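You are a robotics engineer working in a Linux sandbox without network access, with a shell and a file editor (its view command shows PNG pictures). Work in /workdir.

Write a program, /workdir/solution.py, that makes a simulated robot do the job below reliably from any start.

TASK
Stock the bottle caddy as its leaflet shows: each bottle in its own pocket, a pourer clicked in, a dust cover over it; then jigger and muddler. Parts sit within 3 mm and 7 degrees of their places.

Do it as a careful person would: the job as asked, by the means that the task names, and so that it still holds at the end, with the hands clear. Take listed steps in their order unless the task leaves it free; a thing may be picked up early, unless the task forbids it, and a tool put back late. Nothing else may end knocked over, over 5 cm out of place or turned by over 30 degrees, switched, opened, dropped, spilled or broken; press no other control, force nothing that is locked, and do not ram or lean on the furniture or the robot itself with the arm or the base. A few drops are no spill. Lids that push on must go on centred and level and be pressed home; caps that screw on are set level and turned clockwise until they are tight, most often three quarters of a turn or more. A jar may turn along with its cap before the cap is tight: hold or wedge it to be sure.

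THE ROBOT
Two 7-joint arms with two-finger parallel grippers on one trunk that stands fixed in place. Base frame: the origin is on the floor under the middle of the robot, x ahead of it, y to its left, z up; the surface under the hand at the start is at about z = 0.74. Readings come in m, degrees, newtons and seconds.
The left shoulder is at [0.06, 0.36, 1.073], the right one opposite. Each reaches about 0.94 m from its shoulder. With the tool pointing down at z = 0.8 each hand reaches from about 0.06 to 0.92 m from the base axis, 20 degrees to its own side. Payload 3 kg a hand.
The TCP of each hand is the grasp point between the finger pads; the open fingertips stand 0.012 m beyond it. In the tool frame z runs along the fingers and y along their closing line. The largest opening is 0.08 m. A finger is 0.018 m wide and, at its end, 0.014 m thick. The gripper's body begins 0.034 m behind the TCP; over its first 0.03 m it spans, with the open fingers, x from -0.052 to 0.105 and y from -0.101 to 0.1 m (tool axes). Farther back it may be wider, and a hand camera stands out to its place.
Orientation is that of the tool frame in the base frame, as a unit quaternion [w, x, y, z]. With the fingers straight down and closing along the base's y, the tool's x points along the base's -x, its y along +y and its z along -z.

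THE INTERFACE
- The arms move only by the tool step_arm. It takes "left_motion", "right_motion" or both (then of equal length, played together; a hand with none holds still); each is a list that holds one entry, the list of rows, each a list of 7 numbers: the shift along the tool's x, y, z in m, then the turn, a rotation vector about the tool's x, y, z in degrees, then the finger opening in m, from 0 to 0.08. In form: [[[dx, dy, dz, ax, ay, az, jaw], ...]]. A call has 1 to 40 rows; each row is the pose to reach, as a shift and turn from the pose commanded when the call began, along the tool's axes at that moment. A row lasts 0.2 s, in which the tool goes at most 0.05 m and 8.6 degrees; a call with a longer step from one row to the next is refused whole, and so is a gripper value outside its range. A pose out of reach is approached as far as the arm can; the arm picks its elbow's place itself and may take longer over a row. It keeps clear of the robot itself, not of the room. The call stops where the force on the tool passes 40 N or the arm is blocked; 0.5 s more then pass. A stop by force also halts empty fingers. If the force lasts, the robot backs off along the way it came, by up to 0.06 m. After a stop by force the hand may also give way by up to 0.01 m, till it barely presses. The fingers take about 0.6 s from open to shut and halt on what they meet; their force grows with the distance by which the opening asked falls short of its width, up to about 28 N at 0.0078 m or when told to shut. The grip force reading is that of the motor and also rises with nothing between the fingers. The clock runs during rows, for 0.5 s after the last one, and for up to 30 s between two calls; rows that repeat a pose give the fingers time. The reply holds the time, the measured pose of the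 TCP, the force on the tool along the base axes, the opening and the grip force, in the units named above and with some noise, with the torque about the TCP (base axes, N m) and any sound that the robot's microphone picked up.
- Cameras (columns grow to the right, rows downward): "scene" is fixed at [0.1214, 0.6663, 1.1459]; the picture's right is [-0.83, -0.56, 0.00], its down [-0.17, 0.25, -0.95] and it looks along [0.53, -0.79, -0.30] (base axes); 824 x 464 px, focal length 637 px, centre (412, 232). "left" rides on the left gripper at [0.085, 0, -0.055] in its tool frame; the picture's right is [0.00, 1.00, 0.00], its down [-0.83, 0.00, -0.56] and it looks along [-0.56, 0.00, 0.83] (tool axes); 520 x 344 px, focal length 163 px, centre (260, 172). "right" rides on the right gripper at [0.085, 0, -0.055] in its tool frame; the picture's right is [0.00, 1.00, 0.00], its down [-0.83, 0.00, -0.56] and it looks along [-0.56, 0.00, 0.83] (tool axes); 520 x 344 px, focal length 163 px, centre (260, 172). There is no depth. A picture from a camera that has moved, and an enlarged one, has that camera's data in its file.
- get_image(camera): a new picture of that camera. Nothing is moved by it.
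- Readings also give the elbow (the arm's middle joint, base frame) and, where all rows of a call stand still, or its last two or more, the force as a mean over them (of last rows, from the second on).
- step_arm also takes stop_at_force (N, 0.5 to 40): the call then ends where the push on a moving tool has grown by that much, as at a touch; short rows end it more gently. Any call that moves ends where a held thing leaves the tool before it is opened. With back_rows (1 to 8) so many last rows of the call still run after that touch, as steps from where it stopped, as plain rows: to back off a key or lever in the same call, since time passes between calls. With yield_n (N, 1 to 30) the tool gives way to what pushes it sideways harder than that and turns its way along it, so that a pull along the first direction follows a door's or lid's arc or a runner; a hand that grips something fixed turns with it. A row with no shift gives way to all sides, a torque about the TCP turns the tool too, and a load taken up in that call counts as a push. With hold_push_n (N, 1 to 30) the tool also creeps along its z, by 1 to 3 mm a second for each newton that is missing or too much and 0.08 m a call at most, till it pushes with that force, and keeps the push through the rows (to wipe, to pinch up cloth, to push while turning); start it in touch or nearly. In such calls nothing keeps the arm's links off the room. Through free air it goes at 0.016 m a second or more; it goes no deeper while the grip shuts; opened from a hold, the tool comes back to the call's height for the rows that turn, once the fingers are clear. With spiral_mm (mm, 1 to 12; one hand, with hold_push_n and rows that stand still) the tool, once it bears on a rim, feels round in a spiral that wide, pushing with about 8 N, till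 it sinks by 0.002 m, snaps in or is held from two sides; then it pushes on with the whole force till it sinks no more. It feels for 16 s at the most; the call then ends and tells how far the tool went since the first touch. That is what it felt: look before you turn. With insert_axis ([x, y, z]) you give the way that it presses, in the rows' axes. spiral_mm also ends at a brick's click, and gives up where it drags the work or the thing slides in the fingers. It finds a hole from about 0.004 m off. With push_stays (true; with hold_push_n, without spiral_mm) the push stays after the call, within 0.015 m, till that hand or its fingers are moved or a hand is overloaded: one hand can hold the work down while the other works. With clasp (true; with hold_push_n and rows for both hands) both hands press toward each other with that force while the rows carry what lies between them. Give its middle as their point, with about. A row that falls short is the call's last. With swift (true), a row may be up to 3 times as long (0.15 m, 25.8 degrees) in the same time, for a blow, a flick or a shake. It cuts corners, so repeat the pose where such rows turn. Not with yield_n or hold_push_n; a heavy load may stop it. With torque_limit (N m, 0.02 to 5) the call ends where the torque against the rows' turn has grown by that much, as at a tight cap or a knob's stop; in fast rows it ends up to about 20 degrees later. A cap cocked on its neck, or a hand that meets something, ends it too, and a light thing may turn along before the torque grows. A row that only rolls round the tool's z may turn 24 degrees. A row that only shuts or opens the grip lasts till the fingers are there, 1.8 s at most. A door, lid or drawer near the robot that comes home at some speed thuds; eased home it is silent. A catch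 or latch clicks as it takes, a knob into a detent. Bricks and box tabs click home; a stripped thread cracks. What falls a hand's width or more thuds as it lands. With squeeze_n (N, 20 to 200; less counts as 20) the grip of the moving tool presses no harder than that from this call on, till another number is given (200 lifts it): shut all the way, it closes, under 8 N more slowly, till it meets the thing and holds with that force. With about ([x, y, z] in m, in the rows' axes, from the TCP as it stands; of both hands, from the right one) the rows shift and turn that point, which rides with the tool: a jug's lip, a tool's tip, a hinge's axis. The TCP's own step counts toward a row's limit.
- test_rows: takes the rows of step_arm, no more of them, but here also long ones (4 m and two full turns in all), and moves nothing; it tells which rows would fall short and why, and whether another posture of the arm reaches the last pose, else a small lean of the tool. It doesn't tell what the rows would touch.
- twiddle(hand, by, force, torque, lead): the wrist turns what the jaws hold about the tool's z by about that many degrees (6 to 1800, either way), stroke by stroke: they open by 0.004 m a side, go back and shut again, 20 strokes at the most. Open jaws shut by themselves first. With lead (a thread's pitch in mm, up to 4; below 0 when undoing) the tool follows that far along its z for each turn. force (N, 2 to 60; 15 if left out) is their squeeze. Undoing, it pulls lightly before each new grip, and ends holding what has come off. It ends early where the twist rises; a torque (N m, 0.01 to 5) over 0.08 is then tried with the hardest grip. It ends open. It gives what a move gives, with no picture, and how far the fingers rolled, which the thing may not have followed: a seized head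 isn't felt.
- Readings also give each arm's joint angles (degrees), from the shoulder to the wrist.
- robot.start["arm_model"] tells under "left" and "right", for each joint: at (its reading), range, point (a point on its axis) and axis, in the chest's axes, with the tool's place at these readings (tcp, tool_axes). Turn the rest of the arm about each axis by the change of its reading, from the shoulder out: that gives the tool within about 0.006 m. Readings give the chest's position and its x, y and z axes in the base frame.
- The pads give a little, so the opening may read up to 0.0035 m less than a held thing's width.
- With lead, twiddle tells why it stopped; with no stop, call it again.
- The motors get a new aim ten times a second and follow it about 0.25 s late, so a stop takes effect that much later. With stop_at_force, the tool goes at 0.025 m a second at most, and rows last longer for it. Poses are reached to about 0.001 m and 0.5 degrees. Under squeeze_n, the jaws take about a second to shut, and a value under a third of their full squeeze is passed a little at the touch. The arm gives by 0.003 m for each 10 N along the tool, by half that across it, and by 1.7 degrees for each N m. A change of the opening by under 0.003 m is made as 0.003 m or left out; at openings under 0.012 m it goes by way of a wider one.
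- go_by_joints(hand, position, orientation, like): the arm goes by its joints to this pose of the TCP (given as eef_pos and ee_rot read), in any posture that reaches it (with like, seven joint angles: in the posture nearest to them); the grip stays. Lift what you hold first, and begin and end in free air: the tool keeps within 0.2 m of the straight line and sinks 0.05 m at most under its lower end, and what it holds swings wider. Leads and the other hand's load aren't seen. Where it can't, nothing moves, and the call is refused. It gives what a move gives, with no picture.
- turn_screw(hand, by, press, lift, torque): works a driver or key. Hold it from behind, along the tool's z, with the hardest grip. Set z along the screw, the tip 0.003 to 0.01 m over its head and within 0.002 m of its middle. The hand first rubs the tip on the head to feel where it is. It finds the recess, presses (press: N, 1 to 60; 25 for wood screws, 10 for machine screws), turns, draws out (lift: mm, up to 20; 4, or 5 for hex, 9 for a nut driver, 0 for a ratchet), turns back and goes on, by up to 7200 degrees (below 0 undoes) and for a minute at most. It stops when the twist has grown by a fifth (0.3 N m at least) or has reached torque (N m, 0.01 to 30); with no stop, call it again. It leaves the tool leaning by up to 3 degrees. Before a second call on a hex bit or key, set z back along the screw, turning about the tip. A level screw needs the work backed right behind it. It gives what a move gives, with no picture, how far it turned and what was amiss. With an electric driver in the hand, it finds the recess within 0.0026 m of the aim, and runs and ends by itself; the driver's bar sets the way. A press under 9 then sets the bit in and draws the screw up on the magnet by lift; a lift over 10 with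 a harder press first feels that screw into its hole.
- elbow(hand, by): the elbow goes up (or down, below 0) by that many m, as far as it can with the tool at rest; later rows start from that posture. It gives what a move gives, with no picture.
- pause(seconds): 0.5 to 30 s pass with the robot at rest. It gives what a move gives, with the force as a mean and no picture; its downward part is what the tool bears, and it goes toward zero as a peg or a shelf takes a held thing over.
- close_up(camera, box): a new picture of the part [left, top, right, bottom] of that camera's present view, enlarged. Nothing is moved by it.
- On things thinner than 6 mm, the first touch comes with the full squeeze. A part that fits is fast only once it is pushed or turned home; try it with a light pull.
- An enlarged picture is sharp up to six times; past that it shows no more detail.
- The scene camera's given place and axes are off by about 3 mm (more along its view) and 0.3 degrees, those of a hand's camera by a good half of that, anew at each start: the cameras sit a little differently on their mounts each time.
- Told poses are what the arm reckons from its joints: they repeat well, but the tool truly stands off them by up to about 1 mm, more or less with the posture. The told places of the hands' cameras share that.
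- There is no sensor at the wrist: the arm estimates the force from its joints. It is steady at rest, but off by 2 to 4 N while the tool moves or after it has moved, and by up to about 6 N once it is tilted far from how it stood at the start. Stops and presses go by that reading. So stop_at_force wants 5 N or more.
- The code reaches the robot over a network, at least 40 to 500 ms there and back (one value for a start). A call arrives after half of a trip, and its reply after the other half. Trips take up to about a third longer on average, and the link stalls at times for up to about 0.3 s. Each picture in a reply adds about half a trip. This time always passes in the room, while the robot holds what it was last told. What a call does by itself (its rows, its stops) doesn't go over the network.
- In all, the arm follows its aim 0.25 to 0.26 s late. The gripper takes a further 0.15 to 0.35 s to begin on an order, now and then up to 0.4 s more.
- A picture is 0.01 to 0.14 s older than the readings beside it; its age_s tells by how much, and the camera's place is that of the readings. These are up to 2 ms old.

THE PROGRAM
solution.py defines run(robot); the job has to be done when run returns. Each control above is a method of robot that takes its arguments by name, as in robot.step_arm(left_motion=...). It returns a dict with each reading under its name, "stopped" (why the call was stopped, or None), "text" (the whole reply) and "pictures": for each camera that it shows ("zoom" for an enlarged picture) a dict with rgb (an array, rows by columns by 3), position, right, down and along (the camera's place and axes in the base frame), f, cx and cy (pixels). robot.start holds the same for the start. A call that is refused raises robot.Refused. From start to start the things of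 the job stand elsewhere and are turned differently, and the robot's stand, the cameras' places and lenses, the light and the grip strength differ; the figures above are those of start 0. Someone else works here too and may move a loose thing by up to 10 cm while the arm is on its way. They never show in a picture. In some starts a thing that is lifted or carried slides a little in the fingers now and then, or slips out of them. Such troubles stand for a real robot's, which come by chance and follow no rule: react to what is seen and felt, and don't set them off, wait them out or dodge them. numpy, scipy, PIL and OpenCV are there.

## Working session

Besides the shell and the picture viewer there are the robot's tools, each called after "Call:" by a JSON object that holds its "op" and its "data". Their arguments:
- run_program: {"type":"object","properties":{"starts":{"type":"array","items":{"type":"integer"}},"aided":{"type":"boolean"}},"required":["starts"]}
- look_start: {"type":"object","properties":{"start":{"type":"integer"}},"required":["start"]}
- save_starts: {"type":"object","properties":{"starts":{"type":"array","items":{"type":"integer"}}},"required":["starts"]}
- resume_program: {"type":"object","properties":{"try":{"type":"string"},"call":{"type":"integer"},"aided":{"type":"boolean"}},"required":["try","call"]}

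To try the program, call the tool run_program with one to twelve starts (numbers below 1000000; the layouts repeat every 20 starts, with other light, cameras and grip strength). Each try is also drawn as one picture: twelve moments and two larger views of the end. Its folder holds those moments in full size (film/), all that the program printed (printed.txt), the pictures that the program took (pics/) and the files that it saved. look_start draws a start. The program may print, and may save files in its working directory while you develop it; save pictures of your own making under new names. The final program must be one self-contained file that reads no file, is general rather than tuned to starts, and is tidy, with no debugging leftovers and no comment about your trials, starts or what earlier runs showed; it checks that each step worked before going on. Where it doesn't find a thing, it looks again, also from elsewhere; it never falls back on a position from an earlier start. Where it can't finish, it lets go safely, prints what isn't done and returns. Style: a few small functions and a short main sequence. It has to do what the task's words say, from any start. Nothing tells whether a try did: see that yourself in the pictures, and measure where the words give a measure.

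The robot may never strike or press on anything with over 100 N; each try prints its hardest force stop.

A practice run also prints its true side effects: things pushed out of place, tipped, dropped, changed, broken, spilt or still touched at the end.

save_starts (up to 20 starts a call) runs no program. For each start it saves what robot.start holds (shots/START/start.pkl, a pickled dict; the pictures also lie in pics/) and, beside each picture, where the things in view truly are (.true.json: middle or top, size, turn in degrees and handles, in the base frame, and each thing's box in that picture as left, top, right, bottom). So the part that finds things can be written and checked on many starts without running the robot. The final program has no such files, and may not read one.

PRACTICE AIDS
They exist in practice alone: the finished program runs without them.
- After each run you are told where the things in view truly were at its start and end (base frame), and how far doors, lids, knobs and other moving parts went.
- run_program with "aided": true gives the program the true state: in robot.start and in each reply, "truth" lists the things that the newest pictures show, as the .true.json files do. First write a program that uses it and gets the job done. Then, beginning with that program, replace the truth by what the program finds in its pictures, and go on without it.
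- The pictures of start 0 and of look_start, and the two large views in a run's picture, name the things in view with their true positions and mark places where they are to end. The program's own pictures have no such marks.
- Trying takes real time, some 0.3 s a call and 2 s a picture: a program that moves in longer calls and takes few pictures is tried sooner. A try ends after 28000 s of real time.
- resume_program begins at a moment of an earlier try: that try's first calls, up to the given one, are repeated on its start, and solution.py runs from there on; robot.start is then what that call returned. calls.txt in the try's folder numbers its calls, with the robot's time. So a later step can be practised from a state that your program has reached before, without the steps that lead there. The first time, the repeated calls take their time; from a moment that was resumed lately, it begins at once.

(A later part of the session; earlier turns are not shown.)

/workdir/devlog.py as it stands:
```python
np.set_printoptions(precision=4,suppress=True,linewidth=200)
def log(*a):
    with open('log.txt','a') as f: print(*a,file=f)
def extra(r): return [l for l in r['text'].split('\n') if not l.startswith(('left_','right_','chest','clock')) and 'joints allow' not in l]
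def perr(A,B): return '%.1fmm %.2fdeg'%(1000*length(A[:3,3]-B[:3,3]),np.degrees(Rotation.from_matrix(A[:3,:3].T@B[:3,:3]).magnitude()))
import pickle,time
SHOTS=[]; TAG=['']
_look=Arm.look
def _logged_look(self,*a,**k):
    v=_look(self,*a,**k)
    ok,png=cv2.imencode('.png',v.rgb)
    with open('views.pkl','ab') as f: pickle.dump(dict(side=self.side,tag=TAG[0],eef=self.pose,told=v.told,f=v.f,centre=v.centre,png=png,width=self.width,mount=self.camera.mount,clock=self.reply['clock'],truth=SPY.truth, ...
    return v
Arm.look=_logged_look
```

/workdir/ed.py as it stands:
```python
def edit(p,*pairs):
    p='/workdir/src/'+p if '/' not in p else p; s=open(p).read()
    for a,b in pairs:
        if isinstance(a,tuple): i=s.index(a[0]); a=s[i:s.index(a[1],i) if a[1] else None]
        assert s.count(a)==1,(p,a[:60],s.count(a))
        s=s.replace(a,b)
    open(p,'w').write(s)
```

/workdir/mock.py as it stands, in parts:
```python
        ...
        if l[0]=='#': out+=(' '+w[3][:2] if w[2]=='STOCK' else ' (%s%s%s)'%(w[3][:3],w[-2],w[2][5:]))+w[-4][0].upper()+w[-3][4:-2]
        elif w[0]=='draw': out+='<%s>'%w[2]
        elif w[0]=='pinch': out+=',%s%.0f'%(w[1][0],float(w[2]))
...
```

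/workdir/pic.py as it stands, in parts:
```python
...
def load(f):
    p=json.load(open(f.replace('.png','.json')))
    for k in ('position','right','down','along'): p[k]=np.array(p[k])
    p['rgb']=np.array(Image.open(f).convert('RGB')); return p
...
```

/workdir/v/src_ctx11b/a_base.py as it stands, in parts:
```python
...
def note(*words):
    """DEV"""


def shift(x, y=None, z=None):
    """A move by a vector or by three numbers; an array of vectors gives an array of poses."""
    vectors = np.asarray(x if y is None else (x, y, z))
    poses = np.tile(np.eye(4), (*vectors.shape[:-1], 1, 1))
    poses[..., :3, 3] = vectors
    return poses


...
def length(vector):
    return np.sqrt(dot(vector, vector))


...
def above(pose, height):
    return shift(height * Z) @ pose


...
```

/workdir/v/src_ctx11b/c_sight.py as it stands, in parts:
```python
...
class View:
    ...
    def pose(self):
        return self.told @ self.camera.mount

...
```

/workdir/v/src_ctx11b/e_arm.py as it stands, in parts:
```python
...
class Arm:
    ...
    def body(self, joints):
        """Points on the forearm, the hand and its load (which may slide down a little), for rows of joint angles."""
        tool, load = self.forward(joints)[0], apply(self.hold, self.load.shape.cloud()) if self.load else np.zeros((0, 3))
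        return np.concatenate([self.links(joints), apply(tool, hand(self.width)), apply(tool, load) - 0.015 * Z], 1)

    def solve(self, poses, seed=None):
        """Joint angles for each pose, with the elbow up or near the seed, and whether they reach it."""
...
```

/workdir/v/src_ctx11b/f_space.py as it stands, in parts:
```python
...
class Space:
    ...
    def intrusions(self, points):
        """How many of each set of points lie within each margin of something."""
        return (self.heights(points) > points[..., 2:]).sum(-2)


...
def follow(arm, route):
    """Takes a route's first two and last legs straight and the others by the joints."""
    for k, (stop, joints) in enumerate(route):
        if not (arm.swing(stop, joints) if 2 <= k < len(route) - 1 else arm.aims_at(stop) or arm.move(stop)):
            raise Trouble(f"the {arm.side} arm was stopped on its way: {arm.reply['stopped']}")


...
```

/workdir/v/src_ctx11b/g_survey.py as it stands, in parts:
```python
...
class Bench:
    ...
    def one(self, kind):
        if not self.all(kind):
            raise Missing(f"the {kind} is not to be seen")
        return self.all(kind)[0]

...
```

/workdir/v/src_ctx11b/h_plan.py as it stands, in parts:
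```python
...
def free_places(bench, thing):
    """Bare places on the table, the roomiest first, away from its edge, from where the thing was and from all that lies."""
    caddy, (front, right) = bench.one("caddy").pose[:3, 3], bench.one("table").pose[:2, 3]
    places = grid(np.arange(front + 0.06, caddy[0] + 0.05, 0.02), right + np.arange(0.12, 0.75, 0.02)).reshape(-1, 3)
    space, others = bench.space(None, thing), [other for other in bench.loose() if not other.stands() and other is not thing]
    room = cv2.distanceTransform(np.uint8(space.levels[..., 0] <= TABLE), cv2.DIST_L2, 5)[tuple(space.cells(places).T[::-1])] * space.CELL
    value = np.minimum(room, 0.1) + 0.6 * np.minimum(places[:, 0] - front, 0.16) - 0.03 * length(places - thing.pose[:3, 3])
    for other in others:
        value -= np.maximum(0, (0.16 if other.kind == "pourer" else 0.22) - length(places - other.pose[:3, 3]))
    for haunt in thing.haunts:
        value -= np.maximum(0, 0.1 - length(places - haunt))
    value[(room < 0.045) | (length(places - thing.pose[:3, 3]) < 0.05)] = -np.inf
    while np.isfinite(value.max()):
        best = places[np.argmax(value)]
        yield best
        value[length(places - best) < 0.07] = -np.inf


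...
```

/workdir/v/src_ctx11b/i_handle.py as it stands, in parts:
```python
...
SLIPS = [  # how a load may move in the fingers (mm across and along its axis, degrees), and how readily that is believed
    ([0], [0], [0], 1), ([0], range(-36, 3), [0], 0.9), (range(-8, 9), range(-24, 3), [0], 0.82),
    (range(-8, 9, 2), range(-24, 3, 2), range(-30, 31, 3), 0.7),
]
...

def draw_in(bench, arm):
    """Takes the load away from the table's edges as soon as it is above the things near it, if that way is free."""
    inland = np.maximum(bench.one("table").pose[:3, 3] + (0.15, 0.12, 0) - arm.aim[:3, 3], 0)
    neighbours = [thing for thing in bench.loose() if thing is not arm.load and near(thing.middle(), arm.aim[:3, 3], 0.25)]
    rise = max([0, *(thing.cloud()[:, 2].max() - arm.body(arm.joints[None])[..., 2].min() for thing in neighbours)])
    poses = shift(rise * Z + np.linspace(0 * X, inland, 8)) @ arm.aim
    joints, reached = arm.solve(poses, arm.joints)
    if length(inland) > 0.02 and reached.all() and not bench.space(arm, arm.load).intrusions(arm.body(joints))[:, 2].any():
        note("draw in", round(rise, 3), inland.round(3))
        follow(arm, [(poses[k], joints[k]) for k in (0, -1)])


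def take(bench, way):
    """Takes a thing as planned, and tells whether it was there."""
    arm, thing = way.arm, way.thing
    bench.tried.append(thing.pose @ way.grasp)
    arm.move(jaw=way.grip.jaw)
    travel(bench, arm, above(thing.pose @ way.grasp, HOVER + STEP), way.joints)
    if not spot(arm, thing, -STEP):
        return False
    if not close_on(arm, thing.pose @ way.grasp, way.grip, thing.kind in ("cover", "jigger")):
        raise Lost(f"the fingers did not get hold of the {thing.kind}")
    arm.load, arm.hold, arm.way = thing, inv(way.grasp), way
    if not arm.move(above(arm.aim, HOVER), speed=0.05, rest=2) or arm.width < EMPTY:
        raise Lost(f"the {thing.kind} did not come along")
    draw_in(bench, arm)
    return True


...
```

```bash
cd /workdir && python3 - <<'E'
import pickle,numpy as np
A=pickle.load(open('v/slips.pkl','rb'))
for g in (1,0):
  B=A[A[:,-1]==g][:,:8]
  for t in ([1,.95,.91,.7],[1,.95,.91,.75],[1,.95,.91,.8]):
      k=np.argmax(B[:,::2]*t,1); e=B[np.arange(len(B)),2*k+1]; print(g,t,np.bincount(k),e.mean().round(2),np.sort(e)[-5:].round(1))
E
PYTHONPATH=. python3 - <<'E'
from ed import edit
edit('i_handle.py',('[0], 0.9), (range(-8, 9), range(-24, 3), [0], 0.82)','[0], 0.95), (range(-8, 9), range(-24, 3), [0], 0.91)'),('range(-30, 31, 3), 0.7)','range(-30, 31, 3), 0.75)'))
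E
./build.sh devrun.py
```

```text
1 [1, 0.95, 0.91, 0.7] [68  0  6] 1.15 [2.6 2.6 2.7 2.9 2.9]
1 [1, 0.95, 0.91, 0.75] [68  0  6] 1.15 [2.6 2.6 2.7 2.9 2.9]
1 [1, 0.95, 0.91, 0.8] [68  0  6] 1.15 [2.6 2.6 2.7 2.9 2.9]
0 [1, 0.95, 0.91, 0.7] [160   8   4   1] 1.01 [2.1 2.4 2.4 2.5 2.6]
0 [1, 0.95, 0.91, 0.75] [160   8   4   1] 1.01 [2.1 2.4 2.4 2.5 2.6]
0 [1, 0.95, 0.91, 0.8] [160   8   4   1] 1.01 [2.1 2.4 2.4 2.5 2.6]
```

Call:
{"op": "run_program", "data": {"starts": [314,315,317,319,320,323], "aided": true}}

```text
start 314: the program ran to its end; ended at 3787 s after 2374 calls; force stops 0; side effects: none; picture: runs/043_start314/film.png
truly, at the start (base frame, m): bottle caddy middle [0.492, -0.26, 0.765], turned -90.0 degrees; white rum bottle middle [0.504, 0.056, 0.82], turned -60.0 degrees; dust cover middle [0.325, -0.209, 0.77], turned 120.0 degrees; cacao liqueur bottle middle [0.365, -0.052, 0.82], turned -16.0 degrees; dust cover middle [0.363, -0.144, 0.77], turned -22.0 degrees; banana liqueur bottle middle [0.67, 0.02, 0.82], turned 101.0 degrees; dust cover middle [0.36, -0.366, 0.77], turned -50.0 degrees; blue curacao bottle middle [0.342, 0.096, 0.82], turned -162.0 degrees; dust cover middle [0.37, -0.269, 0.77], turned -95.0 degrees; brass jigger middle [0.45, -0.034, 0.777], turned 146.0 degrees; beech muddler middle [0.597, -0.554, 0.817], turned -88.0 degrees; pourer middle [0.552, -0.449, 0.753], turned -102.0 degrees; pourer middle [0.394, -0.62, 0.752], turned -112.0 degrees; pourer middle [0.657, -0.581, 0.752], turned 124.0 degrees; pourer middle [0.571, -0.645, 0.752], turned 38.0 degrees; caddy leaflet middle [0.7, -0.271, 0.873], turned -90.0 degrees
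truly, at the end (base frame, m): bottle caddy middle [0.492, -0.26, 0.765], turned -90.0 degrees; white rum bottle middle [0.531, -0.15, 0.836], turned -1.0 degrees; dust cover middle [0.325, -0.209, 0.77], turned 120.0 degrees; cacao liqueur bottle middle [0.531, -0.224, 0.836], turned -19.0 degrees; dust cover middle [0.363, -0.144, 0.77], turned -22.0 degrees; banana liqueur bottle middle [0.531, -0.297, 0.836], turned -35.0 degrees; dust cover middle [0.36, -0.366, 0.77], turned -50.0 degrees; blue curacao bottle middle [0.531, -0.371, 0.836], turned 140.0 degrees; dust cover middle [0.37, -0.269, 0.77], turned -95.0 degrees; brass jigger middle [0.45, -0.034, 0.777], turned 146.0 degrees; beech muddler middle [0.529, 0.057, 0.808], turned -85.0 degrees; pourer middle [0.531, -0.15, 0.931], turned -89.0 degrees; pourer middle [0.531, -0.224, 0.931], turned -89.0 degrees; pourer middle [0.531, -0.297, 0.931], turned -89.0 degrees; pourer middle [-0.012, 0.166, 0.058], turned 88.0 degrees; red nozzle middle [0.34, 0.41, 0.751], turned -90.0 degrees
Stopped: no pourer is to be seen. Not done: pourer for the curacao, cover for the rum, cover for the cacao, cover for the banana, cover for the curacao, jigger, muddler.

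start 315: the program ran to its end; ended at 1451 s after 811 calls; force stops 0; side effects: none; picture: runs/043_start315/film.png
truly, at the start (base frame, m): bottle caddy middle [0.551, -0.126, 0.765], turned -89.0 degrees; white rum bottle middle [0.664, 0.238, 0.82], turned 108.0 degrees; dust cover middle [0.349, 0.013, 0.77], turned 176.0 degrees; cacao liqueur bottle middle [0.365, 0.196, 0.82], turned 84.0 degrees; dust cover middle [0.399, -0.166, 0.77], turned -9.0 degrees; banana liqueur bottle middle [0.519, 0.192, 0.82], turned 160.0 degrees; dust cover middle [0.355, -0.266, 0.77], turned -42.0 degrees; blue curacao bottle middle [0.418, 0.081, 0.82], turned -124.0 degrees; dust cover middle [0.38, -0.419, 0.77], turned -125.0 degrees; brass jigger middle [0.413, -0.08, 0.777], turned -19.0 degrees; beech muddler middle [0.604, -0.365, 0.817], turned -93.0 degrees; pourer middle [0.654, -0.349, 0.752], turned 0.0 degrees; pourer middle [0.526, -0.385, 0.762], turned -109.0 degrees; pourer middle [0.676, -0.395, 0.752], turned 139.0 degrees; pourer middle [0.431, -0.244, 0.752], turned 53.0 degrees; pourer drying block middle [0.544, -0.363, 0.76], turned -93.0 degrees
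truly, at the end (base frame, m): bottle caddy middle [0.551, -0.126, 0.765], turned -89.0 degrees; white rum bottle middle [0.588, -0.015, 0.836], turned -11.0 degrees; dust cover middle [0.588, -0.016, 0.946], turned -19.0 degrees; cacao liqueur bottle middle [0.589, -0.089, 0.836], turned 85.0 degrees; dust cover middle [0.589, -0.089, 0.946], turned 156.0 degrees; banana liqueur bottle middle [0.59, -0.163, 0.836], turned -140.0 degrees; dust cover middle [0.592, -0.237, 0.946], turned -116.0 degrees; blue curacao bottle middle [0.591, -0.237, 0.836], turned -123.0 degrees; dust cover middle [0.59, -0.164, 0.946], turned -154.0 degrees; brass jigger middle [0.505, -0.052, 0.793], turned 148.0 degrees; beech muddler middle [0.508, -0.201, 0.824], turned -91.0 degrees; pourer middle [0.591, -0.237, 0.931], turned -87.0 degrees; pourer middle [0.59, -0.163, 0.931], turned -88.0 degrees; pourer middle [0.589, -0.089, 0.931], turned -89.0 degrees; pourer middle [0.588, -0.015, 0.931], turned -89.0 degrees; charger sleeve middle [0.4, 0.42, 0.77], turned -90.0 degrees

start 317: the program ran to its end; ended at 1494 s after 849 calls; force stops 0; side effects: none; picture: runs/043_start317/film.png
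truly, at the start (base frame, m): bottle caddy middle [0.642, -0.11, 0.765], turned -90.0 degrees; white rum bottle middle [0.586, 0.21, 0.82], turned -69.0 degrees; dust cover middle [0.482, -0.128, 0.77], turned -4.0 degrees; cacao liqueur bottle middle [0.49, 0.075, 0.82], turned 27.0 degrees; dust cover middle [0.474, -0.367, 0.77], turned 114.0 degrees; banana liqueur bottle middle [0.698, 0.108, 0.82], turned -152.0 degrees; dust cover middle [0.513, -0.483, 0.77], turned 80.0 degrees; blue curacao bottle middle [0.613, 0.089, 0.82], turned -8.0 degrees; dust cover middle [0.453, -0.481, 0.77], turned 97.0 degrees; brass jigger middle [0.474, -0.23, 0.777], turned 155.0 degrees; beech muddler middle [0.697, -0.36, 0.817], turned -93.0 degrees; pourer middle [0.428, -0.134, 0.752], turned -10.0 degrees; pourer middle [0.622, -0.465, 0.752], turned 44.0 degrees; pourer middle [0.412, -0.262, 0.752], turned -27.0 degrees; pourer middle [0.577, -0.346, 0.762], turned 163.0 degrees; caddy leaflet middle [0.844, -0.11, 0.873], turned -90.0 degrees
truly, at the end (base frame, m): bottle caddy middle [0.642, -0.11, 0.765], turned -90.0 degrees; white rum bottle middle [0.681, 0.001, 0.836], turned 127.0 degrees; dust cover middle [0.68, 0.001, 0.946], turned 86.0 degrees; cacao liqueur bottle middle [0.68, -0.074, 0.836], turned 22.0 degrees; dust cover middle [0.68, -0.074, 0.946], turned 115.0 degrees; banana liqueur bottle middle [0.68, -0.147, 0.836], turned 117.0 degrees; dust cover middle [0.681, -0.221, 0.946], turned -71.0 degrees; blue curacao bottle middle [0.681, -0.221, 0.836], turned -9.0 degrees; dust cover middle [0.681, -0.147, 0.946], turned -158.0 degrees; brass jigger middle [0.596, -0.036, 0.793], turned -18.0 degrees; beech muddler middle [0.596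, -0.184, 0.824], turned -93.0 degrees; pourer middle [0.681, 0.001, 0.931], turned -89.0 degrees; pourer middle [0.68, -0.074, 0.931], turned -90.0 degrees; pourer middle [0.681, -0.221, 0.931], turned -88.0 degrees; pourer middle [0.68, -0.147, 0.931], turned -89.0 degrees; charger sleeve middle [0.5, 0.42, 0.77], turned -90.0 degrees

start 319: the program ran to its end; ended at 1450 s after 848 calls; force stops 0; side effects: none; picture: runs/043_start319/film.png
truly, at the start (base frame, m): bottle caddy middle [0.539, -0.077, 0.765], turned -89.0 degrees; white rum bottle middle [0.563, 0.236, 0.82], turned 29.0 degrees; dust cover middle [0.396, -0.199, 0.77], turned 47.0 degrees; cacao liqueur bottle middle [0.379, 0.137, 0.82], turned -7.0 degrees; dust cover middle [0.446, 0.13, 0.77], turned 16.0 degrees; banana liqueur bottle middle [0.582, 0.15, 0.82], turned -1.0 degrees; dust cover middle [0.718, -0.396, 0.77], turned 58.0 degrees; blue curacao bottle middle [0.408, -0.031, 0.82], turned -156.0 degrees; dust cover middle [0.331, -0.198, 0.77], turned 132.0 degrees; brass jigger middle [0.371, -0.135, 0.777], turned 89.0 degrees; beech muddler middle [0.566, -0.337, 0.817], turned -102.0 degrees; pourer middle [0.32, -0.328, 0.752], turned -62.0 degrees; pourer middle [0.575, -0.254, 0.752], turned 78.0 degrees; pourer middle [0.528, -0.442, 0.753], turned 78.0 degrees; pourer middle [0.413, -0.495, 0.752], turned -107.0 degrees; pourer drying block middle [0.507, -0.324, 0.76], turned -102.0 degrees
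truly, at the end (base frame, m): bottle caddy middle [0.539, -0.077, 0.765], turned -89.0 degrees; white rum bottle middle [0.577, 0.035, 0.836], turned -151.0 degrees; dust cover middle [0.578, -0.115, 0.946], turned -74.0 degrees; cacao liqueur bottle middle [0.577, -0.04, 0.836], turned -7.0 degrees; dust cover middle [0.577, 0.034, 0.946], turned -180.0 degrees; banana liqueur bottle middle [0.578, -0.114, 0.836], turned 30.0 degrees; dust cover middle [0.577, -0.04, 0.946], turned 42.0 degrees; blue curacao bottle middle [0.579, -0.188, 0.836], turned -172.0 degrees; dust cover middle [0.58, -0.188, 0.946], turned 131.0 degrees; brass jigger middle [0.495, -0.004, 0.793], turned 72.0 degrees; beech muddler middle [0.495, -0.152, 0.824], turned -100.0 degrees; pourer middle [0.579, -0.188, 0.931], turned -90.0 degrees; pourer middle [0.577, 0.035, 0.931], turned -89.0 degrees; charger sleeve middle [0.4, 0.42, 0.77], turned -90.0 degrees; white nozzle middle [0.39, 0.495, 0.751], turned -90.0 degrees; red nozzle middle [0.39, 0.56, 0.751], turned -90.0 degrees

start 320: the program ran to its end; ended at 1458 s after 894 calls; force stops 0; side effects: none; picture: runs/043_start320/film.png
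truly, at the start (base frame, m): bottle caddy middle [0.592, -0.16, 0.765], turned -90.0 degrees; white rum bottle middle [0.752, 0.222, 0.82], turned 124.0 degrees; dust cover middle [0.462, -0.141, 0.77], turned -12.0 degrees; cacao liqueur bottle middle [0.663, 0.102, 0.82], turned -60.0 degrees; dust cover middle [0.481, -0.298, 0.77], turned -10.0 degrees; banana liqueur bottle middle [0.547, 0.073, 0.82], turned 111.0 degrees; dust cover middle [0.676, -0.505, 0.77], turned -34.0 degrees; blue curacao bottle middle [0.401, -0.04, 0.82], turned 56.0 degrees; dust cover middle [0.406, -0.189, 0.77], turned 71.0 degrees; brass jigger middle [0.432, 0.122, 0.777], turned -76.0 degrees; beech muddler middle [0.6, -0.403, 0.817], turned -82.0 degrees; pourer middle [0.421, -0.529, 0.752], turned 146.0 degrees; pourer middle [0.379, -0.371, 0.752], turned -21.0 degrees; pourer middle [0.387, -0.298, 0.752], turned 168.0 degrees; pourer middle [0.599, -0.521, 0.752], turned -171.0 degrees; cream charger middle [0.5, 0.28, 0.782], turned -90.0 degrees
truly, at the end (base frame, m): bottle caddy middle [0.592, -0.16, 0.765], turned -90.0 degrees; white rum bottle middle [0.631, -0.048, 0.836], turned 3.0 degrees; dust cover middle [0.63, -0.197, 0.946], turned 0.0 degrees; cacao liqueur bottle middle [0.631, -0.122, 0.836], turned -180.0 degrees; dust cover middle [0.63, -0.271, 0.946], turned 110.0 degrees; banana liqueur bottle middle [0.63, -0.197, 0.836], turned 173.0 degrees; dust cover middle [0.631, -0.049, 0.946], turned 11.0 degrees; blue curacao bottle middle [0.63, -0.271, 0.836], turned 57.0 degrees; dust cover middle [0.631, -0.122, 0.946], turned -79.0 degrees; brass jigger middle [0.548, -0.085, 0.793], turned -110.0 degrees; beech muddler middle [0.546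, -0.234, 0.824], turned -98.0 degrees; red nozzle middle [0.44, 0.51, 0.751], turned -90.0 degrees; charger sleeve middle [0.45, 0.37, 0.77], turned -90.0 degrees; white nozzle middle [0.44, 0.445, 0.751], turned -90.0 degrees

start 323: the program ran to its end; ended at 1296 s after 775 calls; force stops 0; side effects: none; picture: runs/043_start323/film.png
truly, at the start (base frame, m): bottle caddy middle [0.655, -0.107, 0.765], turned -91.0 degrees; white rum bottle middle [0.434, 0.075, 0.82], turned -137.0 degrees; dust cover middle [0.434, -0.339, 0.77], turned 152.0 degrees; cacao liqueur bottle middle [0.554, 0.102, 0.82], turned -93.0 degrees; dust cover middle [0.476, -0.202, 0.77], turned -38.0 degrees; banana liqueur bottle middle [0.667, 0.17, 0.82], turned -61.0 degrees; dust cover middle [0.42, -0.206, 0.77], turned -102.0 degrees; blue curacao bottle middle [0.513, -0.077, 0.82], turned 135.0 degrees; dust cover middle [0.759, -0.418, 0.77], turned 80.0 degrees; brass jigger middle [0.517, 0.196, 0.777], turned 156.0 degrees; beech muddler middle [0.63, -0.376, 0.817], turned -81.0 degrees; pourer middle [0.63, -0.436, 0.762], turned 113.0 degrees; pourer middle [0.423, -0.266, 0.752], turned 36.0 degrees; pourer middle [0.532, -0.484, 0.752], turned -177.0 degrees; pourer middle [0.531, -0.231, 0.752], turned 108.0 degrees; cream charger middle [0.63, 0.33, 0.782], turned -90.0 degrees
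truly, at the end (base frame, m): bottle caddy middle [0.655, -0.107, 0.765], turned -91.0 degrees; white rum bottle middle [0.696, 0.002, 0.836], turned -138.0 degrees; dust cover middle [0.692, -0.218, 0.946], turned 17.0 degrees; cacao liqueur bottle middle [0.694, -0.071, 0.836], turned -34.0 degrees; dust cover middle [0.694, -0.071, 0.946], turned 113.0 degrees; banana liqueur bottle middle [0.693, -0.145, 0.836], turned 162.0 degrees; dust cover middle [0.693, -0.144, 0.946], turned 108.0 degrees; blue curacao bottle middle [0.692, -0.218, 0.836], turned 134.0 degrees; dust cover middle [0.695, 0.002, 0.946], turned -175.0 degrees; brass jigger middle [0.612, -0.032, 0.793], turned 155.0 degrees; beech muddler middle [0.608, -0.18, 0.824], turned -82.0 degrees; pourer middle [0.692, -0.218, 0.931], turned -90.0 degrees; pourer middle [0.694, -0.071, 0.931], turned -88.0 degrees; pourer middle [0.696, 0.002, 0.931], turned -92.0 degrees; charger sleeve middle [0.5, 0.42, 0.77], turned -90.0 degrees; white nozzle middle [0.49, 0.495, 0.751], turned -90.0 degrees
```

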